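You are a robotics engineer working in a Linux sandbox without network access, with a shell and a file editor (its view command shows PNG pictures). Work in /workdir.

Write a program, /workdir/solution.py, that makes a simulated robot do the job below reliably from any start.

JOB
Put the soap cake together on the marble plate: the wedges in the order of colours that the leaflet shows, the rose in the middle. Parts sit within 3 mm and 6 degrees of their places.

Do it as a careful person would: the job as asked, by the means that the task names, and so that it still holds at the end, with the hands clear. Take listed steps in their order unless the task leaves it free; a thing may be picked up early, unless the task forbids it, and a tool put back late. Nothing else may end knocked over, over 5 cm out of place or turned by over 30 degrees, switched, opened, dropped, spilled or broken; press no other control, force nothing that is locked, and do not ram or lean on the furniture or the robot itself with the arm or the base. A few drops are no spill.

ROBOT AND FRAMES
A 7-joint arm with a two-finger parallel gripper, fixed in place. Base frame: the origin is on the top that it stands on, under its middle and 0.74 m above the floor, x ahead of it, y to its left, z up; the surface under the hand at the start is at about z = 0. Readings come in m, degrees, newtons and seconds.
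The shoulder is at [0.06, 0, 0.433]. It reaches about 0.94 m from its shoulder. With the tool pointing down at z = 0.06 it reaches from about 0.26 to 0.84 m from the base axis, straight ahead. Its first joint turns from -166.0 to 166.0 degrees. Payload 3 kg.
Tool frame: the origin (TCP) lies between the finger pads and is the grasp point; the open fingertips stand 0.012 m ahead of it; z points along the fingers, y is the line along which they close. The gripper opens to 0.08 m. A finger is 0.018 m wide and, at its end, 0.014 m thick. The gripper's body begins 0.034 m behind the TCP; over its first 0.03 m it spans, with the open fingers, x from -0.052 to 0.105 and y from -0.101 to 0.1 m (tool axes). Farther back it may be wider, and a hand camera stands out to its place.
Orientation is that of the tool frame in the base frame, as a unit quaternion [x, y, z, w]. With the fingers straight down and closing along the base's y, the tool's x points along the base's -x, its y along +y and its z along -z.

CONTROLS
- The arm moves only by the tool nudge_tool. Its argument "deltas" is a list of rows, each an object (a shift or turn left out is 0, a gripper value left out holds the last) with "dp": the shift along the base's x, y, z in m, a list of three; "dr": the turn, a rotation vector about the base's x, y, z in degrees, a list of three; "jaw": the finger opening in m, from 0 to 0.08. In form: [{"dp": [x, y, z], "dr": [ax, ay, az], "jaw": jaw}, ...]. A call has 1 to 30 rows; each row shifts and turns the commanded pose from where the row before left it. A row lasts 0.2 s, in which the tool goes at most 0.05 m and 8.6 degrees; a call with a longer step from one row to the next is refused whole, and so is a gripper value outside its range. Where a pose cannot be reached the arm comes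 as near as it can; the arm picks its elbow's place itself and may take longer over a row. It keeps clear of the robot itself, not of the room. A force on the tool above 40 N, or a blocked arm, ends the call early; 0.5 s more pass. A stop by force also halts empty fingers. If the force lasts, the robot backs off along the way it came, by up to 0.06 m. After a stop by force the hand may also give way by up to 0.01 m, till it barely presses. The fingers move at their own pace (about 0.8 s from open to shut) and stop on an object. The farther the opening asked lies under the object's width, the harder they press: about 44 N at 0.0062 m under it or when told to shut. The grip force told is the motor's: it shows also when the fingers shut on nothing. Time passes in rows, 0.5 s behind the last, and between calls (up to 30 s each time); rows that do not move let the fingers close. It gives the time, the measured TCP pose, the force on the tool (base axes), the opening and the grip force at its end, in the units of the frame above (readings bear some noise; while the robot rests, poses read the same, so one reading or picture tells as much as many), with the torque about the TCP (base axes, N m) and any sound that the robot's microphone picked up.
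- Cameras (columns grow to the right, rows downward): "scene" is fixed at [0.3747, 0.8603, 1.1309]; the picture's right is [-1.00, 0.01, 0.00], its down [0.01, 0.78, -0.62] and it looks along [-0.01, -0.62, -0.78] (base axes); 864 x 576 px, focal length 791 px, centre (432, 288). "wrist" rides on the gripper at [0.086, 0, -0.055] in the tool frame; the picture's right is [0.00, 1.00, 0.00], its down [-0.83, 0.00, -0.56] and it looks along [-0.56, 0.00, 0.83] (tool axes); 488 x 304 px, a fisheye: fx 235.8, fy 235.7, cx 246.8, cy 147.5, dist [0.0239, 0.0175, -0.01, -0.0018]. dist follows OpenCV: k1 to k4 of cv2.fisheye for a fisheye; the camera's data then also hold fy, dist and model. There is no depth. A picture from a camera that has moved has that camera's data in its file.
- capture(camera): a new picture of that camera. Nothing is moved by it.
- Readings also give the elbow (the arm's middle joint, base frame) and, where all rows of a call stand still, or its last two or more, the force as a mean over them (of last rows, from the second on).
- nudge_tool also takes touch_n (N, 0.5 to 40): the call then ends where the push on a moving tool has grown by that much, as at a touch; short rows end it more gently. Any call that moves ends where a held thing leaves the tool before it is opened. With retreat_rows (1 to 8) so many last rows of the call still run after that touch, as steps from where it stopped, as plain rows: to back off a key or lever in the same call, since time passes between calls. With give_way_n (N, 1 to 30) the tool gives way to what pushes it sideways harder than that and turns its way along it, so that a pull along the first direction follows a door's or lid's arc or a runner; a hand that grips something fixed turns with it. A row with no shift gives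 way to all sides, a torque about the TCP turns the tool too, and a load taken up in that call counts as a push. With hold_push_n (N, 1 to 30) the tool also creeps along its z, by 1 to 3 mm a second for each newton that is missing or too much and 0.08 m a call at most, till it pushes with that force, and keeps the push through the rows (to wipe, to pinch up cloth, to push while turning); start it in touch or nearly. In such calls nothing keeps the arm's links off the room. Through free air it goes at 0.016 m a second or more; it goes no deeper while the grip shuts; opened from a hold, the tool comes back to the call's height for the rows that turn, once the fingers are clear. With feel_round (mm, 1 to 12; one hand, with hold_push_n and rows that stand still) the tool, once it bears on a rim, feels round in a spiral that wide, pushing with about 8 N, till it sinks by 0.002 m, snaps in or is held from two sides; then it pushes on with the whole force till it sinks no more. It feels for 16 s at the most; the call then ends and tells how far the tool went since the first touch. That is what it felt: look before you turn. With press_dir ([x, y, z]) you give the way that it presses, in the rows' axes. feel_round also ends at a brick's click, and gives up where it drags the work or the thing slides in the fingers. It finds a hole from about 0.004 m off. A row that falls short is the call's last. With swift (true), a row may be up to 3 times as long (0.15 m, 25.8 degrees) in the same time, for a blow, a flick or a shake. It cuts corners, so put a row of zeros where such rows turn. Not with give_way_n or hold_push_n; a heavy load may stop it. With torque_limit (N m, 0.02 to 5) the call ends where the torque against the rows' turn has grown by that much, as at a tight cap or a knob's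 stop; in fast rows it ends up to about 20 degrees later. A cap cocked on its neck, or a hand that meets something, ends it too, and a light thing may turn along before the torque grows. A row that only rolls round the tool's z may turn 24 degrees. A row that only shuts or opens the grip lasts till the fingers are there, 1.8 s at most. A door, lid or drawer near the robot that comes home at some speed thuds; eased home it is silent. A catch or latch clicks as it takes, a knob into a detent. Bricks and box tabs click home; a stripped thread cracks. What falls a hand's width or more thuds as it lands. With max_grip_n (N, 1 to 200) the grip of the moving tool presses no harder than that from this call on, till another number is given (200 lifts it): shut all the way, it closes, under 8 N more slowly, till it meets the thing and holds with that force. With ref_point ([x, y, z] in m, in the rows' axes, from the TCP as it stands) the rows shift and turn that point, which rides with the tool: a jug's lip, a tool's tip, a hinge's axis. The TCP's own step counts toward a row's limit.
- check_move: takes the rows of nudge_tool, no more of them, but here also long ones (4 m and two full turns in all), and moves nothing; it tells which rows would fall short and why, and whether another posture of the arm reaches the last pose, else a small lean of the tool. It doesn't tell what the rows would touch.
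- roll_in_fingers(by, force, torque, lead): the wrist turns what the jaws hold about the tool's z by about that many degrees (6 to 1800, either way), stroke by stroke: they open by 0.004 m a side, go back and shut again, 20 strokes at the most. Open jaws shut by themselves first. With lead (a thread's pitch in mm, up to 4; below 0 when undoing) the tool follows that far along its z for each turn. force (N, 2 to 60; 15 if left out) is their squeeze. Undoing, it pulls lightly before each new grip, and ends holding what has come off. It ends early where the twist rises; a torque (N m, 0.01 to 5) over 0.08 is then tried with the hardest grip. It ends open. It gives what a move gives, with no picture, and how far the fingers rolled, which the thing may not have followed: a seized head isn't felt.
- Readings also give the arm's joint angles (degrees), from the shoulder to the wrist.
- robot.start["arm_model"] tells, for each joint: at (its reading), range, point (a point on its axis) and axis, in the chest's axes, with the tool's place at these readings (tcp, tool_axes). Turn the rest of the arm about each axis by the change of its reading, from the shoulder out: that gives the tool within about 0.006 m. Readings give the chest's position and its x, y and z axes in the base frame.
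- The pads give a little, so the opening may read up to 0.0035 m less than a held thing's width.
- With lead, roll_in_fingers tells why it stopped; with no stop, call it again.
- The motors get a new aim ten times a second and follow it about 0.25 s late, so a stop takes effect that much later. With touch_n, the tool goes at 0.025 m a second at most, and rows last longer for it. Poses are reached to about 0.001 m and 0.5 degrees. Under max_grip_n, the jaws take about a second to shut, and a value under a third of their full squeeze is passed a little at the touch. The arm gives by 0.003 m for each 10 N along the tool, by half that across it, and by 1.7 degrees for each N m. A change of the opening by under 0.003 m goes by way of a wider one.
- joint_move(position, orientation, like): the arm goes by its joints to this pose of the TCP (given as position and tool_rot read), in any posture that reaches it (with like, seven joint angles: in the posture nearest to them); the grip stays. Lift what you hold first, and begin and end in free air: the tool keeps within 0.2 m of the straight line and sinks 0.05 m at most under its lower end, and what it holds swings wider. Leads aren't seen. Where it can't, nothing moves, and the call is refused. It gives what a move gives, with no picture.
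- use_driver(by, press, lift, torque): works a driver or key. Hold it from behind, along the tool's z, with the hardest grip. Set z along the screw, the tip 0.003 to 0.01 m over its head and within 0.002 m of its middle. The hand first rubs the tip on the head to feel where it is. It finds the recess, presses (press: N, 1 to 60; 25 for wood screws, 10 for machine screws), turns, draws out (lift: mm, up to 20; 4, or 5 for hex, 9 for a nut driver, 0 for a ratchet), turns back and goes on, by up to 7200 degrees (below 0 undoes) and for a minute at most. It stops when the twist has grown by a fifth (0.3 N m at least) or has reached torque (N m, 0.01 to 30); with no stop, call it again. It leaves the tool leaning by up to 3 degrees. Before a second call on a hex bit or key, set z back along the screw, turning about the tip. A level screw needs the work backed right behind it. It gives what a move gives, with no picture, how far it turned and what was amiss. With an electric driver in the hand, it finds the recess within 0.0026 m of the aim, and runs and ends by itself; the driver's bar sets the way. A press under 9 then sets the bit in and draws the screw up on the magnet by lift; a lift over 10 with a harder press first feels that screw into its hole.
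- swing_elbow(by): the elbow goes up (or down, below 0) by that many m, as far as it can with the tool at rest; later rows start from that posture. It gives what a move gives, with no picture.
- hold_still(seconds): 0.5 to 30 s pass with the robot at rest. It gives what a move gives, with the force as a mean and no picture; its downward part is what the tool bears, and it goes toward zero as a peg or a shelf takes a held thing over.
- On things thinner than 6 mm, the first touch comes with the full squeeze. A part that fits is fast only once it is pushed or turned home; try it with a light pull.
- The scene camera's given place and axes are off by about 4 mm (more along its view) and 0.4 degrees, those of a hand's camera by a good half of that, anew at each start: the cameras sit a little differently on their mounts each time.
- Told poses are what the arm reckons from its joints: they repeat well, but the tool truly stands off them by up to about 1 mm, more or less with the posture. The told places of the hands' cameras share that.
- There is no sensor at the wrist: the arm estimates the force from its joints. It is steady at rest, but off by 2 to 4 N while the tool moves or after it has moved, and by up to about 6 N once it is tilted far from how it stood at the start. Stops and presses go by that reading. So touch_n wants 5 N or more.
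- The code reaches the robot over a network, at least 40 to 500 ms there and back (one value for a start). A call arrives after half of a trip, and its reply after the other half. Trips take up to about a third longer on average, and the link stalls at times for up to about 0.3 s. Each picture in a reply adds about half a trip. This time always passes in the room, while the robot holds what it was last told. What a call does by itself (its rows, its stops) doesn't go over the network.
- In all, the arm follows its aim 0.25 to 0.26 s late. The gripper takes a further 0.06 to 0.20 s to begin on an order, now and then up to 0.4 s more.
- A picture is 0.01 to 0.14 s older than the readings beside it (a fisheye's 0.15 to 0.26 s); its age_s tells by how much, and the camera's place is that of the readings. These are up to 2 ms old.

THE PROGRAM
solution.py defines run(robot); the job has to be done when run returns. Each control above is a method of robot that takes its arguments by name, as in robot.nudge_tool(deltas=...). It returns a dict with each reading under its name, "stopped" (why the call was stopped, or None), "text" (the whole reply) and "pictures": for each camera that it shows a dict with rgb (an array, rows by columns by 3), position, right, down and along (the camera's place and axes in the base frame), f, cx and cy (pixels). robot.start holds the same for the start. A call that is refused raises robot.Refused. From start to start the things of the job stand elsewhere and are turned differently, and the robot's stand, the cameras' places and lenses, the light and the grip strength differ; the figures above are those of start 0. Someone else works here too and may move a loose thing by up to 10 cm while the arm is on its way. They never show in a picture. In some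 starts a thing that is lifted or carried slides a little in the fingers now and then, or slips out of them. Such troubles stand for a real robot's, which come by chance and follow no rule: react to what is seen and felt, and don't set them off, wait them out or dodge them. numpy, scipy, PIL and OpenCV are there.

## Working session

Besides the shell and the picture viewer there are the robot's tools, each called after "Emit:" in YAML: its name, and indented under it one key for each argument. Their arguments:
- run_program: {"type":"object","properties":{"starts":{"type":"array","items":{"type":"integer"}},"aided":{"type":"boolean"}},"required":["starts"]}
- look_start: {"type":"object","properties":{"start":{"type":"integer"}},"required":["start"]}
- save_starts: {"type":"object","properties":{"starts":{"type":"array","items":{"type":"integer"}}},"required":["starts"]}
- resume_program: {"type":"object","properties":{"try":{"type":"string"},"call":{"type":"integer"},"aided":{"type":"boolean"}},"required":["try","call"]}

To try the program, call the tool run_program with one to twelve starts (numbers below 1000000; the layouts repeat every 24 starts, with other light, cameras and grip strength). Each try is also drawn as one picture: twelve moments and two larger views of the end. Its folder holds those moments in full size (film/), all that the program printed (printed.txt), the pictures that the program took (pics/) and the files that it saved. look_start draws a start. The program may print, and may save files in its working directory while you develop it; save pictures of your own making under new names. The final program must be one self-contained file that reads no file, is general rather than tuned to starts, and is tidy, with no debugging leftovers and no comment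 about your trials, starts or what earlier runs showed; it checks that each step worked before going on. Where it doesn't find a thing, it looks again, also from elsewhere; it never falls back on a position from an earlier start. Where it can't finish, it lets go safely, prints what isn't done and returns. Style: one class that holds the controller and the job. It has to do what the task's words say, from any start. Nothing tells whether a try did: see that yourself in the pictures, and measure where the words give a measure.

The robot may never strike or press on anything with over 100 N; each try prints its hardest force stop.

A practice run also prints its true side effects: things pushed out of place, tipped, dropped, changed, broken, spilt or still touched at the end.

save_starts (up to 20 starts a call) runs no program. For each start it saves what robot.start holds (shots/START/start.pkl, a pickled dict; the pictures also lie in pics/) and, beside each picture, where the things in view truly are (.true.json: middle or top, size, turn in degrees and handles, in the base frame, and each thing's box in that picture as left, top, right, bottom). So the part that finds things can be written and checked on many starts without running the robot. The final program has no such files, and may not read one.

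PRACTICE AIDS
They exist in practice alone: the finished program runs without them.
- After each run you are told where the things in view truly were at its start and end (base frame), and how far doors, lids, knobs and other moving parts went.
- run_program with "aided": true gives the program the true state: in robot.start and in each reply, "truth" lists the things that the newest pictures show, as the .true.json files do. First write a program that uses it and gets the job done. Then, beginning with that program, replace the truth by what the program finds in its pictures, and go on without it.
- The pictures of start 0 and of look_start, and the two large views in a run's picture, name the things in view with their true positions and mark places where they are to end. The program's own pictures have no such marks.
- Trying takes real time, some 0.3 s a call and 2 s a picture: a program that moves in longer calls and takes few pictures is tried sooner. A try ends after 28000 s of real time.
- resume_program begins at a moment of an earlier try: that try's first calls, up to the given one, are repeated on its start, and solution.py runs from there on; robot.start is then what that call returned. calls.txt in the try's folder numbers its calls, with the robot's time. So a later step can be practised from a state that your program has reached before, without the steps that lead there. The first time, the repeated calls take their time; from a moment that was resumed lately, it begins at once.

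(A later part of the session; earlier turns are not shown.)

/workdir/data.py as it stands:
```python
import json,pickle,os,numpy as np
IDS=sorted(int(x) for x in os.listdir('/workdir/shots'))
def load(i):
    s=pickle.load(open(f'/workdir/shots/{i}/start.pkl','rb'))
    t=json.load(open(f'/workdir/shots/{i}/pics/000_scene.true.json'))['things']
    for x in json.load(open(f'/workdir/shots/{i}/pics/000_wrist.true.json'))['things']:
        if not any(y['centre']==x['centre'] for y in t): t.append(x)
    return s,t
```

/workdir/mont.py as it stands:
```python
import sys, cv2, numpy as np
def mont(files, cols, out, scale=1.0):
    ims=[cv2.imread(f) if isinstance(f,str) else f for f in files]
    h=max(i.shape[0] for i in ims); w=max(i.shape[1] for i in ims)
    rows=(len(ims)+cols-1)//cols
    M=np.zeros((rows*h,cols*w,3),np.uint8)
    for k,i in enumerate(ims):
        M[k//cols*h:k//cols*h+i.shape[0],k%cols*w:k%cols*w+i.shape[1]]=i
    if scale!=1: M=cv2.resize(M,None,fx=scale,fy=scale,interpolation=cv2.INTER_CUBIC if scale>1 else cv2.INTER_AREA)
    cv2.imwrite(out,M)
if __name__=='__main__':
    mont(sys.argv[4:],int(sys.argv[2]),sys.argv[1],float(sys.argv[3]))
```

```bash
cd /workdir; cat src/b_class.py src/c_kin.py src/d_see.py; cat off1.py; cat kin0.py
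```

```text
class SoapCake:
    """The controller and the job."""

    def __init__(self, robot):
        self.robot = robot
        self.model = robot.start["arm_model"]
        self.chest = np.array(robot.start["chest position"])
        self.shoulder = self.chest + self.model["point"][0]
        self.limits = np.array(self.model["range"])
        self.mounts = {"scene": Record(pose=np.eye(4)), "wrist": Record(pose=np.eye(4))}
        wedge = wedge_shape()
        self.shapes = dict({colour: wedge for colour in COLOURS},
                           rose=rose_shape(), plate=plate_shape(), leaflet=leaflet_shape())
        self.table_colour = {}
        self.table = None
        self.leaflet = None
        self.plate = None
        self.parts = []
        self.held = None
        self.ring = None
        self.steps = None
        self.note(robot.start)

    def note(self, reply):
        """Keeps the readings of a reply."""
        self.tool = pose(reply["position"], Rotation.from_quat(reply["tool_rot"]).as_rotvec(degrees=True))
        self.joints = np.array(reply["joint angles"])
        self.gap = reply["finger_gap"]
        return reply

    # ------------------------------------------------------------------ the arm's geometry

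    def forward(self, joints):
        """For rows of joint angles: the tool's poses, and a point on each joint's axis with its direction."""
        frames = np.tile(np.eye(4), (len(joints), 1, 1))
        points, axes = [], []
        for angles, at, point, axis in zip(joints.T, self.model["at"], self.chest + self.model["point"],
                                           unit(np.array(self.model["axis"]))):
            points.append(frames[:, :3, :3] @ point + frames[:, :3, 3])
            axes.append(frames[:, :3, :3] @ axis)
            frames = frames @ pose(point, np.outer(angles - at, axis)) @ pose(-point)
        turn = Rotation.from_matrix(np.transpose(self.model["tool_axes"])).as_rotvec(degrees=True)
        return frames @ pose(self.chest + self.model["tcp"], turn), np.stack(points, 1), np.stack(axes, 1)

    def arm_balls(self, joints):
        """Centres and radii of balls that enclose the arm, from the wrist to the upper arm."""
        tools, points, axes = self.forward(joints)
        tip, along, wrist, elbow = tools[:, :3, 3], tools[:, :3, 2], points[:, 4], points[:, 3]
        balls = [(tip - back * along, 0.052) for back in (0.15, 0.20, 0.25)]
        balls += [(carried(tools, np.array([[0.02, -0.055, -0.135]]))[:, 0], 0.04), (wrist, 0.062)]
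        balls += [(wrist - back * axes[:, 4] + side * axes[:, 5], 0.055)
                  for back in (0.0, 0.08, 0.16) for side in (-0.065, 0.065)]
        balls += [(wrist - back * axes[:, 4], 0.07) for back in (0.24, 0.32)]
        balls += [(elbow, 0.11)] + [(self.shoulder + up * axes[:, 2], 0.09) for up in (0.22, 0.12, 0.0)]
        return np.stack([centre for centre, _ in balls], 1), np.array([radius for _, radius in balls])

    # ------------------------------------------------------------------ seeing

    def look(self, camera):
        """Takes a picture and prepares it: tints, and a depth map of the robot's own parts in it."""
        picture = self.robot.capture(camera=camera)["pictures"][camera]
        rgb = picture["rgb"].astype(np.float32)
        axes = Rotation.from_matrix(np.column_stack([picture["right"], picture["down"], picture["along"]]))
        green = (rgb[..., 1] > 1.08 * rgb[..., 0] + 2) & (rgb[..., 1] > 1.08 * rgb[..., 2] + 2)
        if green.mean() > 0.05 or camera not in self.table_colour:
            self.table_colour[camera] = np.median(rgb[green] if green.any() else rgb.reshape(-1, 3), 0)
        view = Record(rgb=rgb, maps=tint_maps(rgb, self.table_colour[camera]), mount=self.mounts[camera],
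                      told=pose(picture["position"], axes.as_rotvec(degrees=True)), distortion=picture.get("dist"),
                      focal=np.array([picture["f"], picture.get("fy", picture["f"])]),
                      centre=np.array([picture["cx"], picture["cy"]]))
        depths = np.zeros(rgb.shape[:2], np.float32)
        depths[3:-3, 3:-3] = 9.0
        if view.distortion is not None:
            rows, columns = np.indices(depths.shape)
            depths[np.hypot(columns - view.centre[0], rows - view.centre[1]) > 1.07 * picture["f"]] = 0
        view.depths = cover(view, depths, self.robot_pieces(self.joints, self.tool, camera))
        return view

    def robot_pieces(self, joints, tool, camera):
        """The robot as convex pieces that may hide something from a camera."""
        boxes = finger_boxes(self.gap) + list(HAND_BOXES if camera == "scene" else HAND_BOXES[:1])
        pieces = [carried(tool, box_points(box, 0.03)) for box in boxes]
        (x0, x1), (y0, y1), heights = MOUNT_BOX
        xs, ys = np.linspace(x0, x1, 7), np.linspace(y0, y1, 7)
        pieces += [np.stack(grid(xs[i:i + 2], ys[j:j + 2], heights), 1) for i in range(6) for j in range(6)]
        pieces += [np.vstack([at_height(circle(radius, 12, (x, y)), z) for z in (low, high)])
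                   for x, y, radius, low, high in COLUMNS]
        if camera == "scene":
            centres, radii = self.arm_balls(joints[None])
            ball = unit(box_points(((-1, 1),) * 3, 1))
            pieces += [centre + 1.1 * radius * ball for centre, radius in zip(centres[0], radii)]
        return pieces

    def things(self):
        return [thing for thing in [self.leaflet, self.plate] + self.parts if thing is not None]

    def depths_without(self, view, *unwanted):
        """The depth map of the robot and of the known things that stand up, but for some of them."""
        others = [t for t in self.things() if t is not self.plate and all(t is not u for u in unwanted)]
        return cover(view, view.depths, [carried(t.pose, s.corners) for t in others for s in self.shapes[t.kind].solids])

    def likeness(self, view, depths, kind, poses):
        """How well the picture's colours bear out a thing at each pose (-1 to 1), and its share in sight."""
        form = self.shapes[kind]
        points = carried(poses, form.points)
        rays = camera_pose(view)[:3, 3] - points
        away = np.linalg.norm(rays, axis=-1)
        weights = np.maximum((rays * (form.areas @ np.swapaxes(poses[:, :3, :3], 1, 2))).sum(-1), 0) / away ** 3
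        pixels = project(view, points)
        own, white = look_up(view.maps[kind], pixels), look_up(view.maps["white"], pixels)
        if kind == "rose":
            white = look_up(view.maps["grey"], pixels)
        fits = np.where(form.paints == "cream", white + 0.5 * own, np.minimum(own + 0.5 * white, 1))
        seen = weights * (look_up(depths, pixels) > away)
        return (seen * (2 * fits - 1)).sum(1) / weights.sum(1).mean(), seen.sum(1) / weights.sum(1)

    def edges_seen(self, view, depths, thing, reach):
        """A thing's visible edges: points, how their pixels move with them, and the picture's offsets."""
        points, tangents, first, second, crease = self.shapes[thing.kind].edges
        turn = thing.pose[:3, :3]
        points = carried(thing.pose, points)
        rays = unit(camera_pose(view)[:3, 3] - points) @ turn
        facing = (rays * first).sum(1), (rays * second).sum(1)
        shown = (facing[0] * facing[1] < 0) | (crease & (np.minimum(*facing) > 0.25))
        shown &= in_sight(view, depths, points) & (np.abs((rays * tangents).sum(1)) < 0.97)
        points, tangents = points[shown], tangents[shown] @ turn.T
        if not len(points):
            return points, points, np.zeros(0), np.zeros(0)
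        pixels = project(view, points)
        moves = (project(view, points[:, None] + 1e-5 * np.eye(3)) - pixels[:, None]) / 1e-5
        normals = unit(np.einsum("nij,ni->nj", moves, tangents))[:, ::-1] * (1, -1)
        offsets, strength = edge_offsets(view.rgb, pixels, normals, reach)
        return points, np.einsum("nij,nj->ni", moves, normals), offsets, np.clip((strength - 3) / 6, 0, 1)

    def adjust(self, views, thing, leeway, mount_leeway=None, reaches=(4, 3, 2, 1.5, 1.5)):
        """Fits a thing's pose, and with mount_leeway the camera's too, to the edges in the views.

        Returns the share of the edges in sight that the pictures bear out.
        """
        depths = [self.depths_without(view, thing) for view in views]
        if thing.kind not in ("plate", "leaflet"):
            crown = [carried(thing.pose, self.shapes[thing.kind].solids[1].corners)]
            depths = [cover(view, depth, crown) for view, depth in zip(views, depths)]
        stiffness = np.concatenate([leeway, mount_leeway or (1e-7,) * 6]) ** -2.0
        total, support = np.zeros(12), 0.0
        for reach in reaches:
            rows = []
            for view, depth in zip(views, depths):
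                points, slopes, offsets, trust = self.edges_seen(view, depth, thing, reach)
                camera = camera_pose(view)
                rows.append(np.column_stack([slopes, np.cross(points - thing.pose[:3, 3], slopes),
                                             -slopes @ camera[:3, :3],
                                             -np.cross(points - camera[:3, 3], slopes) @ camera[:3, :3], offsets, trust]))
            rows = np.vstack(rows)
            if len(rows) < 15:
                return 0.0
            slopes, offsets, trust = rows[:, :12], rows[:, 12], rows[:, 13]
            step, misses = np.zeros(12), offsets
            for scale in (reach, reach / 2, reach / 3, reach / 4):
                weighted = slopes.T * trust / (1 + (misses / scale) ** 2) ** 2 / 0.25
                step = np.linalg.solve(weighted @ slopes + np.diag(stiffness), weighted @ offsets - stiffness * total)
                misses = offsets - slopes @ step
            total += step
            moved = pose(turn=np.degrees(step[3:6])) @ thing.pose
            moved[:3, 3] = thing.pose[:3, 3] + step[:3]
            thing.pose = moved
            if mount_leeway:
                views[0].mount.pose = views[0].mount.pose @ pose(step[6:9], np.degrees(step[9:]))
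            support = float(np.mean(trust * (np.abs(misses) < 0.8)))
        return support

    def best_fit(self, view, depths, thing, poses, leeway, tries=1):
        """Gives the thing the best of the poses, fitted finely, and returns how good that is (1 at best)."""
        scores, _ = self.likeness(view, depths, thing.kind, poses)
        found = []
        for _ in range(tries):
            best = np.argmax(scores)
            thing.pose = poses[best]
            support = self.adjust([view], thing, leeway)
            (colours,), (share,) = self.likeness(view, depths, thing.kind, thing.pose[None])
            found.append(((colours / max(share, 0.45) + support) / 2, thing.pose))
            scores = np.where(np.linalg.norm(turn_between(poses[best], poses), axis=1) < 40, -9, scores)
        quality, thing.pose = max(found, key=lambda entry: entry[0])
        return quality

    def fit_at(self, view, thing, spot, toppled=False):
        """Fits a thing that rests near a spot on the table, however it is turned."""
        form = self.shapes[thing.kind]
        depths = self.depths_without(view, thing)
        is_wedge = thing.kind in COLOURS
        shifts = np.arange(-3, 4) * 0.004
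        yaws = np.arange(0, 360, 15) if is_wedge or toppled else [heading(thing.pose)]
        poses = standing(*grid(spot[0] + shifts, spot[1] + shifts, yaws))
        if not toppled:
            return self.best_fit(view, depths, thing, poses, RESTING if is_wedge else ROUND, 3 if is_wedge else 1)
        found = [(self.best_fit(view, depths, thing, poses @ rest, LOOSE, 2), thing.pose) for rest in form.rests[1:]]
        quality, thing.pose = max(found, key=lambda entry: entry[0])
        return quality

    def likely_spots(self, view, kind, count, near=None, within=0.15):
        """Spots on the table where the picture has a patch of a thing's colour and size, best first."""
        centre, span = (self.shoulder[:2], 1.0) if near is None else (near[:2], within + 0.15)
        cell = 0.004
        axis = np.arange(-span, span, cell)
        spots = np.stack(np.meshgrid(centre[0] + axis, centre[1] + axis, indexing="ij"), -1)
        height = {"plate": 0.01, "rose": 0.06}.get(kind, 0.028)
        points = np.dstack([spots, np.full(spots.shape[:2], height)])
        others = [t for t in self.parts if t.kind != kind] if kind != "plate" else self.parts
        seen = in_sight(view, self.depths_without(view, *others), points)
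        patch = (look_up(view.maps[kind], project(view, points)) * seen).astype(np.float32)
        radius = self.shapes[kind].radius / cell
        score = cv2.GaussianBlur(patch, (0, 0), 0.55 * radius) - 0.7 * cv2.GaussianBlur(patch, (0, 0), 1.1 * radius)
        score[np.linalg.norm(spots - centre, axis=-1) > (0.95 if near is None else within)] = 0
        score[self.on_table(spots) < (0.08 if kind == "plate" else 0.01)] = 0
        found = []
        while len(found) < count and score.max() > 0.1:
            found.append(spots[np.unravel_index(np.argmax(score), score.shape)])
            score[np.linalg.norm(spots - found[-1], axis=-1) < 1.3 * radius * cell] = 0
        return found

    def find_table(self, view):
        """Finds the table top as the convex hull of its green."""
        axis = np.arange(-1.2, 1.2, 0.01)
        spots = np.stack(np.meshgrid(axis, axis), -1)
        green = look_up(view.maps["table"], project(view, np.dstack([spots, 0 * spots[..., 0]]))) > 0.7
        green = cv2.morphologyEx(green.astype(np.uint8), cv2.MORPH_OPEN, np.ones((5, 5), np.uint8))
        count, labels, stats, _ = cv2.connectedComponentsWithStats(green)
        if count < 2:
            raise Trouble("the table is not in view")
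        seen = spots[labels == 1 + np.argmax(stats[1:, cv2.CC_STAT_AREA])]
        seen = seen if self.table is None else np.vstack([seen, self.table])
        self.table = cv2.convexHull(seen.astype(np.float32))[:, 0].astype(float)

    def on_table(self, spots):
        """How far inside the table top the spots lie."""
        inward = unit(np.roll(self.table, -1, 0) - self.table)[:, ::-1] * (-1, 1)
        return (spots @ inward.T - (self.table * inward).sum(1)).min(-1)

    def leaflet_likeness(self, view, poses):
        """How well the picture bears out the leaflet at each pose: its paper, its print, the table before it."""
        paper = [(u, v) for u in (-0.2, -0.1, 0.0, 0.1, 0.2) for v in (0.012, 0.145)]
        paper += [(u, 0.284) for u in (0.0, 0.1, 0.19)] + [(u, 0.013) for u in (-0.15, -0.05, 0.05)]
        printed = np.vstack([circle(0.024, 8, PLAN_VIEW), circle(0.018, 5, FINISHED_VIEW)])
        before = [(u, -0.018, 0) for u in np.linspace(-0.2, 0.2, 9)]
        ink = sum(view.maps[tint] for tint in COLOURS + ("rose",))
        score = 1.0
        for points, image in ((on_leaflet(paper), view.maps["grey"]), (on_leaflet(printed), ink - view.maps["black"]),
                              (np.array(before), view.maps["table"])):
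            points = carried(poses, points)
            seen = in_sight(view, view.depths, points)
            values = look_up(cv2.GaussianBlur(image, (0, 0), 2), project(view, points))
            score = score * (values * seen).sum(1) / np.maximum(seen.sum(1), 0.7 * seen.shape[1])
        return score

    def find_leaflet(self, view):
        """Finds the leaflet, or checks that it still stands where it stood."""
        if self.leaflet is not None and self.adjust([view], Record(**vars(self.leaflet)), (1e-4,) * 6, reaches=(2,)) > 0.4:
            return
        axis = np.arange(-1.1, 1.1, 0.02)
        spots = np.stack(grid(axis, axis), 1)
        spots = spots[self.on_table(spots) > 0]
        index, yaws = grid(np.arange(len(spots)), np.arange(0, 360, 7.5))
        poses = standing(*spots[index].T, yaws)
        poses = poses[((camera_pose(view)[:3, 3] - poses[:, :3, 3]) * poses[:, :3, 1]).sum(1) < 0.3]
        scores = self.leaflet_likeness(view, poses)
        nudges = standing(*grid(np.arange(-4, 5) * 0.005, np.arange(-3, 4) * 0.004, np.arange(-3, 4) * 1.5))
        found = []
        for _ in range(5):
            rough = poses[np.argmax(scores)]
            scores[distance(poses, rough) < 0.04] = 0
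            leaflet = Record(kind="leaflet", pose=(rough @ nudges)[np.argmax(self.leaflet_likeness(view, rough @ nudges))])
            known, self.leaflet = self.leaflet, leaflet
            support = self.adjust([view], leaflet, (0.02, 0.02, 0.003, 0.01, 0.01, 0.1), reaches=(10, 8, 6, 4, 2, 2))
            self.leaflet = known
            found.append((support * self.leaflet_likeness(view, leaflet.pose[None])[0], leaflet))
        quality, leaflet = max(found, key=lambda entry: entry[0])
        if quality > 0.08:
            self.leaflet = leaflet
        return quality

    def read_leaflet(self, view):
        """Reads the ring of colours (anticlockwise from above) and the order of the steps, if they are clear."""
        def shares(spots, tints):
            points = carried(self.leaflet.pose, on_leaflet(spots))
            seen = in_sight(view, self.depths_without(view, self.leaflet), points)
            return np.stack([(look_up(view.maps[t], project(view, points)) * seen).mean(-1) for t in tints], -1)

        shifts = np.stack(grid(np.arange(-8, 9) * 0.001, np.arange(-8, 9) * 0.001), 1)
        patch = np.vstack([circle(0.003, 6), circle(0.006, 10)])
        red = shares(PLAN_VIEW + shifts[:, None] + patch, ("rose",))[:, 0] ** 4
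        centre = PLAN_VIEW + red @ shifts / (red.sum() + 1e-9)
        radii, angles = grid((0.017, 0.02, 0.023, 0.034), (-10, -4, 4, 10))
        angles = np.radians(angles + np.arange(0, 360, 45)[:, None])
        sectors = shares(centre + radii[:, None] * np.stack([np.cos(angles), np.sin(angles)], -1), COLOURS)
        icons = shares(np.array(STEP_ICONS)[:, None] + np.vstack([patch, circle(0.008, 10)]), COLOURS)
        ring, steps = ([COLOURS[i] for i in found.argmax(1)] for found in (sectors, icons))
        if self.ring is None and sorted(ring) == sorted(2 * COLOURS) and sectors.max(1).min() > 0.25:
            self.ring = ring
        if self.steps is None and sorted(steps) == sorted(COLOURS) and icons.max(1).min() > 0.15:
            self.steps = steps
        return sectors.max(1).min(), icons.max(1).min()
import time,sys
from data import *
src=''.join(open(f'src/{f}.py').read() for f in ['a_head','b_class','c_kin','d_see']); exec(src)
class Fake:
    def __init__(s,st): s.start=st
    def capture(s,camera): return {'pictures':s.start['pictures']}
def wrap(a): return (a+180)%360-180
TL={}
for i in IDS:
    for x in load(i)[1]:
        if 'leaf' in x['name']: TL[i%24]=x
if __name__=='__main__':
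  for i in ([int(a) for a in sys.argv[1:]] or IDS):
    s,T=load(i); t0=time.time(); j=SoapCake(Fake(s)); v=j.look('scene'); j.find_table(v); q=j.find_leaflet(v); t1=time.time()
    L=TL[i%24]; a=np.radians(L['yaw']); o=np.array([L['centre'][0]+np.sin(a)*.0965,L['centre'][1]-np.cos(a)*.0965])
    if j.leaflet is None: print(i,'no leaflet',q); continue
    r=j.read_leaflet(v); back=((j.table-j.leaflet.pose[:2,3])@j.leaflet.pose[:2,1]).max(); ends=(j.table-.0)@j.leaflet.pose[:2,0]
    msg=f"{i} leaf q{q:.2f} {np.round((j.leaflet.pose[:2,3]-o)*1e3)} {wrap(heading(j.leaflet.pose)-L['yaw']):.0f} back {back:.2f} end {min(-ends.min(),ends.max()):.2f} {j.ring and ''.join(c[1] for c in j.ring)} {j.steps and ''.join(c[1] for c in j.steps)} {r[0]:.2f} {r[1]:.2f} |"
    for kind in ('plate','rose')+COLOURS:
        tt=[x for x in T if (kind+' soap' if kind in COLOURS else kind) in x['name']]; hit=0
        for sp in j.likely_spots(v,kind,4 if kind in COLOURS else 2):
            th=Record(kind=kind,pose=np.eye(4)); q=j.fit_at(v,th,sp); x=min(tt,key=lambda x:np.hypot(*(th.pose[:2,3]-x['centre'][:2]))); d=np.hypot(*(th.pose[:2,3]-x['centre'][:2]))
            dy=wrap(heading(th.pose)-x['yaw']) if kind in COLOURS else 0
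            if d<.03: hit+=1; msg+=f" {q*100:.0f}"+(f"({kind} {dy:.0f}deg)" if abs(dy)>8 else '')
            elif q>.35: msg+=f" [F {kind} {q:.2f}]"
        if hit<len(tt): msg+=f" MISS-{kind}"
    print(msg,f"{t1-t0:.1f} {time.time()-t1:.1f}",flush=True)
import numpy as np
from scipy.spatial.transform import Rotation as Rot
class K:
    def __init__(s,start):
        m=start['arm_model']; s.at=np.array(m['at']); s.rng=np.array(m['range']); c=np.array(start['chest position'])
        s.pt=np.array(m['point'])+c; s.ax=np.array(m['axis']); s.ax/=np.linalg.norm(s.ax,axis=1)[:,None]; s.tcp=np.array(m['tcp'])+c; s.R0=Rot.from_matrix(np.array(m['tool_axes']).T).as_matrix()
    def fk(s,q):
        n=len(q); R=np.tile(np.eye(3),(n,1,1)); t=np.zeros((n,3)); P=[];A=[]
        for i in range(7):
            P.append(R@s.pt[i]+t); A.append(R@s.ax[i])
            r=Rot.from_rotvec(np.radians(q[:,i]-s.at[i])[:,None]*s.ax[i]).as_matrix()
            R=R@r; t=P[-1]-R@s.pt[i]
        return R@s.tcp+t,R@s.R0,np.stack(P,1),np.stack(A,1)
    def ik(s,p,Rt,q,it=100,m=3):
        q=q.copy()
        for _ in range(it):
            x,R,P,A=s.fk(q); e=np.concatenate([p-x,.2*Rot.from_matrix(Rt@R.transpose(0,2,1)).as_rotvec()],1)
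            J=np.concatenate([np.cross(A,x[:,None]-P),.2*A],2).transpose(0,2,1)
            d=(J.transpose(0,2,1)@np.linalg.solve(J@J.transpose(0,2,1)+1e-4*np.eye(6),e[...,None]))[...,0]
            d=np.degrees(d); d/=np.maximum(1,np.abs(d).max(1)/15)[:,None]; q=np.clip(q+d,s.rng[:,0]+m,s.rng[:,1]-m)
        return q,np.linalg.norm(e,axis=1)
```

View /workdir/start0/pics/000_scene.png

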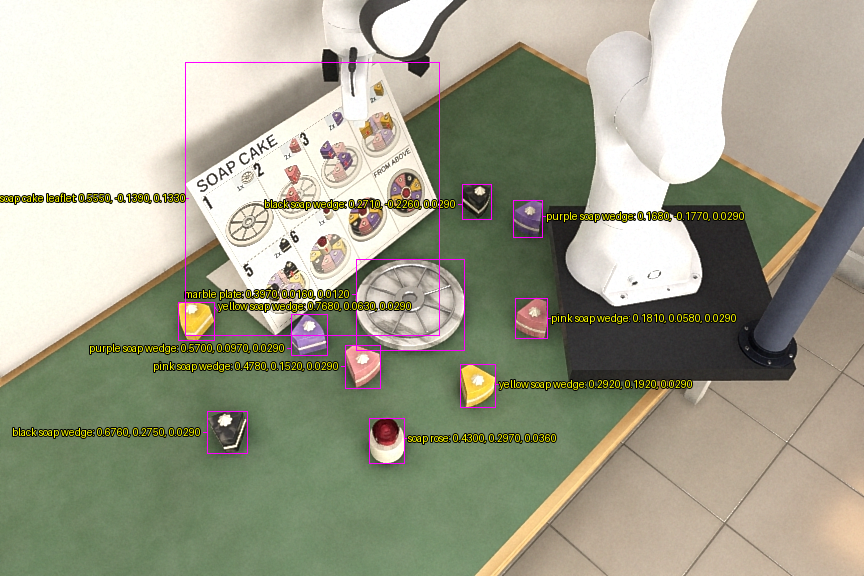

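```bash
cd /workdir; cat data.py explib.py; python3 -c "
from data import *
import numpy as np
for i in range(12):
    s,T=load(i)
    print(i, 'tool',np.round(s['position'],2), ' '.join(f\"{x['name'].split()[0][:3]}({x['centre'][0]:.2f},{x['centre'][1]:.2f},{x['yaw']:.0f})\" for x in T))
print(T[0]); print(s['arm_model'])
"
```

```text
import json,pickle,os,numpy as np
IDS=sorted(int(x) for x in os.listdir('/workdir/shots'))
def load(i):
    s=pickle.load(open(f'/workdir/shots/{i}/start.pkl','rb'))
    t=json.load(open(f'/workdir/shots/{i}/pics/000_scene.true.json'))['things']
    for x in json.load(open(f'/workdir/shots/{i}/pics/000_wrist.true.json'))['things']:
        if not any(y['centre']==x['centre'] for y in t): t.append(x)
    return s,t
import numpy as np, pickle, time
from scipy.spatial.transform import Rotation as Rot
def down(yaw, tilt=0.0):
    # yaw: direction of tool x in base (deg); tilt about tool y
    a=np.radians(yaw); x=np.array([np.cos(a),np.sin(a),0]); z=np.array([0,0,-1.]); y=np.cross(z,x)
    return np.stack([x,y,z],1)@Rot.from_euler('y',tilt,degrees=True).as_matrix()
class A:
    def __init__(s,robot):
        s.r=robot; s.last=robot.start; s.p=np.array(s.last['position']); s.R=Rot.from_quat(s.last['tool_rot']).as_matrix(); s.log=[]
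    def go(s,p,R=None,jaw=None,step=0.04,**k):
        R=s.R if R is None else R
        dp=np.array(p)-s.p; dr=Rot.from_matrix(R@s.R.T).as_rotvec(degrees=True)
        n=int(max(1,np.ceil(np.linalg.norm(dp)/step),np.ceil(np.linalg.norm(dr)/8)))
        rows=[dict(dp=(dp/n).tolist(),dr=(dr/n).tolist()) for _ in range(n)]
        if jaw is not None: rows[0]['jaw']=jaw
        rows+=[dict(dp=[0,0,0])]*3
        for i in range(0,n,30):
            t=time.time()
            s.last=s.r.nudge_tool(deltas=rows[i:i+30],**k)
        s.p=np.array(p,float); s.R=R
        L=s.last
        print('go',np.round(p,4),'->',L['position'],'rot err',np.round(Rot.from_matrix(Rot.from_quat(L['tool_rot']).as_matrix()@R.T).as_rotvec(degrees=True),2),L['stopped'],L['joint angles'],L['wrist_force'],L['finger_gap'],L['grasp_force'],L['clock'])
        return L
    def snap(s,cam='wrist',tag=''):
        L=s.r.capture(camera=cam); L=dict(L); L['tag']=tag; L['pose']=s.last; s.log.append(L); return L
    def save(s): pickle.dump(s.log,open('log.pkl','wb'))
0 tool [ 0.47 -0.15  0.33] mar(0.40,0.02,-135) pin(0.18,0.06,64) pur(0.57,0.10,-139) yel(0.29,0.19,123) bla(0.68,0.28,-78) pin(0.48,0.15,134) pur(0.17,-0.18,58) yel(0.77,0.06,-96) bla(0.27,-0.23,153) soa(0.43,0.30,18) soa(0.56,-0.14,-133)
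1 tool [ 0.45 -0.18  0.34] mar(0.54,0.14,-4) pin(0.59,-0.05,-172) pur(0.23,0.24,124) yel(0.57,-0.15,-96) bla(0.44,-0.12,32) pin(0.35,0.04,166) pur(0.78,0.27,88) yel(0.74,0.12,16) bla(0.91,0.06,-89) soa(0.26,-0.01,-126)
2 tool [0.46 0.16 0.24] mar(0.55,0.24,14) pin(0.80,0.20,174) pur(0.25,0.40,-31) yel(0.72,0.16,71) bla(0.36,0.31,12) pin(0.24,0.12,65) pur(0.66,0.06,-118) yel(0.44,0.07,-45) bla(0.91,0.15,3) soa(0.29,-0.04,-120) soa(0.53,0.48,0)
3 tool [ 0.19 -0.45  0.31] mar(0.43,-0.30,-177) pin(0.25,-0.27,129) pur(0.82,-0.22,88) yel(0.37,-0.10,121) bla(0.72,-0.32,-80) pin(0.72,-0.12,61) pur(0.09,-0.23,-58) yel(0.63,-0.26,-144) bla(0.18,-0.42,2) soa(0.53,-0.15,-8) soa(0.46,-0.54,-180)
4 tool [0.2  0.37 0.29] mar(0.25,0.45,-88) pin(0.26,0.06,-85) pur(0.09,0.71,162) yel(0.25,0.16,-137) bla(0.20,0.60,71) pin(0.20,0.76,-135) pur(0.29,0.25,26) yel(0.09,0.58,-161) bla(0.18,0.28,-53) soa(0.36,0.72,-111) soa(0.53,0.45,-90)
5 tool [0.43 0.35 0.33] mar(0.46,0.40,43) pin(0.61,0.66,-89) pur(0.37,0.15,-120) yel(0.63,0.50,-116) bla(0.27,0.04,-91) pin(0.26,0.35,-126) pur(0.61,0.24,162) yel(0.34,0.26,-176) bla(0.73,0.49,-48) soa(0.56,0.10,131) soa(0.26,0.58,45)
6 tool [0.01 0.52 0.32] mar(0.17,0.32,129) pin(0.41,0.43,-121) pur(0.17,0.64,168) yel(0.40,0.22,-79) bla(0.23,0.57,-96) pin(0.36,0.60,13) pur(0.10,0.52,-161) yel(0.31,0.69,-98) bla(0.37,0.07,1) soa(0.16,0.75,-81)
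7 tool [ 0.47 -0.11  0.29] mar(0.57,0.07,179) pin(0.36,0.07,-42) pur(0.82,0.14,116) yel(0.26,0.01,-66) bla(0.82,-0.13,140) pin(0.87,-0.03,70) pur(0.42,0.16,-89) yel(0.73,0.11,-166) bla(0.19,0.23,-89) soa(0.70,0.24,76) soa(0.51,-0.17,-180)
8 tool [ 0.48 -0.08  0.31] mar(0.56,0.10,-135) pin(0.49,-0.04,108) pur(0.63,0.32,-47) yel(0.37,-0.08,-83) bla(0.86,0.17,3) pin(0.73,0.41,108) pur(0.32,0.12,-2) yel(0.75,0.26,-176) bla(0.24,-0.15,-46) soa(0.42,0.17,-94) soa(0.71,-0.11,-135)
9 tool [0.15 0.46 0.3 ] mar(0.35,0.53,55) pin(0.50,0.64,155) pur(0.42,0.23,97) yel(0.62,0.65,-62) bla(0.28,0.28,129) pin(0.05,0.51,6) pur(0.50,0.42,113) yel(0.15,0.44,151) bla(0.62,0.42,15) soa(0.08,0.32,-177) soa(0.21,0.74,43)
10 tool [ 0.48 -0.    0.32] mar(0.51,-0.04,34) pin(0.72,-0.24,-113) pur(0.34,0.25,107) yel(0.52,-0.30,1) bla(0.33,0.03,-164) pin(0.22,0.09,-142) pur(0.62,-0.34,75) yel(0.31,0.16,160) bla(0.79,-0.32,-163) soa(0.35,-0.18,-178) soa(0.74,0.05,-47)
11 tool [0.16 0.39 0.27] mar(0.34,0.41,-28) pin(0.41,0.18,-139) pur(0.24,0.69,-146) yel(0.16,0.32,79) bla(0.28,0.61,84) pin(0.25,0.82,-93) pur(0.26,0.22,46) yel(0.15,0.48,146) bla(0.38,0.07,62) soa(0.42,0.62,-176)
{'name': 'marble plate', 'centre': [0.336, 0.407, 0.012], 'size': [0.192, 0.192, 0.024], 'yaw': -28.0, 'tilt': 0, 'foot_top_z': [0.0, 0.024], 'box': [330, 206, 450, 302]}
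{'at': [71.85, -6.26, 3.56, 154.47, 0.78, 31.8, 74.81], 'range': [[-164.0, 164.0], [-99.0, 99.0], [-164.0, 164.0], [6.0, 174.0], [-164.0, 164.0], [-33.0, 179.0], [-209.0, 119.0]], 'point': [[0.06, 0.0, 0.0], [0.06, 0.0, 0.0], [0.0493, -0.0327, 0.3142], [0.0699, 0.0467, 0.3231], [0.1404, 0.3097, 0.0401], [0.1404, 0.3097, 0.0401], [0.1636, 0.3946, -0.0669]], 'axis': [[0.0, 0.0, 1.0], [-0.9503, 0.3115, 0.0], [-0.0339, -0.1036, 0.994], [-0.9677, 0.2522, -0.0068], [0.1384, 0.5081, -0.8501], [-0.9647, 0.2634, 0.0004], [-0.0005, -0.0002, -1.0]], 'slides': [False, False, False, False, False, False, False], 'tcp': [0.1635, 0.3945, -0.1669], 'tool_axes': [[-1.0, 0.0015, 0.0005], [0.0015, 1.0, -0.0002], [-0.0005, -0.0002, -1.0]]}
```

```bash
cd /workdir; wc -l t?.py g?.py; grep -n -i "polar\|ridge" t?.py g?.py vis0.py | head; python3 -c "
import pickle,numpy as np
from mont import mont
L=pickle.load(open('runs/004_start10/log.pkl','rb'))
print([(i,l['tag'],list(l['pictures']),np.round(l['pose']['position'],3).tolist()) for i,l in enumerate(L)])
ims=[l['pictures']['wrist']['rgb'] for l in L if 'wrist' in l['pictures']]
mont([ims[0],ims[3],ims[-3],ims[-2]],2,'v/a.png',1.0)
"; ls runs/004_start10; cat solution.py | head -50
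```

```text
   19 t1.py
   15 t2.py
   24 t3.py
    5 t4.py
   28 t5.py
   13 t6.py
   50 g1.py
   51 g2.py
  205 total
[(0, 'plate', ['wrist'], [0.423, -0.039, 0.213]), (1, 'plate', ['wrist'], [0.507, -0.04, 0.089]), (2, 'plate', ['wrist'], [0.546, -0.04, 0.096]), (3, 'plate', ['wrist'], [0.512, -0.046, 0.098]), (4, 'plate', ['wrist'], [0.512, -0.031, 0.097]), (5, 'w', ['wrist'], [0.468, -0.301, 0.182]), (6, 'w', ['wrist'], [0.53, -0.3, 0.091]), (7, 'w', ['wrist'], [0.563, -0.3, 0.056]), (8, 'w', ['wrist'], [0.527, -0.307, 0.091]), (9, 'w', ['wrist'], [0.519, -0.307, 0.09]), (10, 'w', ['wrist'], [0.531, -0.3, 0.09]), (11, 'w', ['wrist'], [0.528, -0.294, 0.091]), (12, 'w', ['wrist'], [0.516, -0.3, 0.091]), (13, 'pre', ['wrist'], [0.524, -0.3, 0.037]), (14, 'held0', ['wrist'], [0.524, -0.3, 0.037]), (15, 'held1', ['wrist'], [0.524, -0.3, 0.13]), (16, 'held2', ['wrist'], [0.559, -0.049, 0.13]), (17, 'held3', ['wrist'], [0.559, -0.049, 0.07]), (18, 'held4', ['wrist'], [0.559, -0.049, 0.046]), (19, 'placed', ['wrist'], [0.559, -0.049, 0.126]), (20, 'plate2', ['wrist'], [0.546, -0.04, 0.097]), (21, 'plate2', ['wrist'], [0.501, -0.033, 0.105]), (22, 'r', ['wrist'], [0.358, -0.185, 0.11]), (23, 'r', ['wrist'], [0.396, -0.184, 0.077]), (24, 'r', ['wrist'], [0.357, -0.186, 0.11]), (25, 'r', ['wrist'], [0.343, -0.183, 0.108]), (26, 'rpre', ['wrist'], [0.356, -0.184, 0.062]), (27, 'rheld', ['wrist'], [0.356, -0.183, 0.16]), (28, 'rheld', ['wrist'], [0.507, -0.04, 0.1]), (29, 'rheld', ['wrist'], [0.507, -0.04, 0.084]), (30, 'placed', ['wrist'], [0.507, -0.041, 0.164]), (31, '', ['scene'], [0.507, -0.041, 0.164])]
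calls.txt
film
film.png
log.pkl
pics
printed.txt
solution.py
import numpy as np, pickle, time
from scipy.spatial.transform import Rotation as Rot
def down(yaw, tilt=0.0):
    # yaw: direction of tool x in base (deg); tilt about tool y
    a=np.radians(yaw); x=np.array([np.cos(a),np.sin(a),0]); z=np.array([0,0,-1.]); y=np.cross(z,x)
    return np.stack([x,y,z],1)@Rot.from_euler('y',tilt,degrees=True).as_matrix()
class A:
    def __init__(s,robot):
        s.r=robot; s.last=robot.start; s.p=np.array(s.last['position']); s.R=Rot.from_quat(s.last['tool_rot']).as_matrix(); s.log=[]
    def go(s,p,R=None,jaw=None,step=0.04,**k):
        R=s.R if R is None else R
        dp=np.array(p)-s.p; dr=Rot.from_matrix(R@s.R.T).as_rotvec(degrees=True)
        n=int(max(1,np.ceil(np.linalg.norm(dp)/step),np.ceil(np.linalg.norm(dr)/8)))
        rows=[dict(dp=(dp/n).tolist(),dr=(dr/n).tolist()) for _ in range(n)]
        if jaw is not None: rows[0]['jaw']=jaw
        rows+=[dict(dp=[0,0,0])]*3
        for i in range(0,n,30):
            t=time.time()
            s.last=s.r.nudge_tool(deltas=rows[i:i+30],**k)
        s.p=np.array(p,float); s.R=R
        L=s.last
        print('go',np.round(p,4),'->',L['position'],'rot err',np.round(Rot.from_matrix(Rot.from_quat(L['tool_rot']).as_matrix()@R.T).as_rotvec(degrees=True),2),L['stopped'],L['joint angles'],L['wrist_force'],L['finger_gap'],L['grasp_force'],L['clock'])
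        return L
    def snap(s,cam='wrist',tag=''):
        L=s.r.capture(camera=cam); L=dict(L); L['tag']=tag; L['pose']=s.last; s.log.append(L); return L
    def save(s): pickle.dump(s.log,open('log.pkl','wb'))
import numpy as np
from scipy.spatial.transform import Rotation as Rot
class K:
    def __init__(s,start):
        m=start['arm_model']; s.at=np.array(m['at']); s.rng=np.array(m['range']); c=np.array(start['chest position'])
        s.pt=np.array(m['point'])+c; s.ax=np.array(m['axis']); s.ax/=np.linalg.norm(s.ax,axis=1)[:,None]; s.tcp=np.array(m['tcp'])+c; s.R0=Rot.from_matrix(np.array(m['tool_axes']).T).as_matrix()
    def fk(s,q):
        n=len(q); R=np.tile(np.eye(3),(n,1,1)); t=np.zeros((n,3)); P=[];A=[]
        for i in range(7):
            P.append(R@s.pt[i]+t); A.append(R@s.ax[i])
            r=Rot.from_rotvec(np.radians(q[:,i]-s.at[i])[:,None]*s.ax[i]).as_matrix()
            R=R@r; t=P[-1]-R@s.pt[i]
        return R@s.tcp+t,R@s.R0,np.stack(P,1),np.stack(A,1)
    def ik(s,p,Rt,q,it=100,m=3):
        q=q.copy()
        for _ in range(it):
            x,R,P,A=s.fk(q); e=np.concatenate([p-x,.2*Rot.from_matrix(Rt@R.transpose(0,2,1)).as_rotvec()],1)
            J=np.concatenate([np.cross(A,x[:,None]-P),.2*A],2).transpose(0,2,1)
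            d=(J.transpose(0,2,1)@np.linalg.solve(J@J.transpose(0,2,1)+1e-4*np.eye(6),e[...,None]))[...,0]
            d=np.degrees(d); d/=np.maximum(1,np.abs(d).max(1)/15)[:,None]; q=np.clip(q+d,s.rng[:,0]+m,s.rng[:,1]-m)
        return q,np.linalg.norm(e,axis=1)
def run(robot):
    a=A(robot); k=K(robot.start)
    def jm(p,R,q0,tag=''):
```

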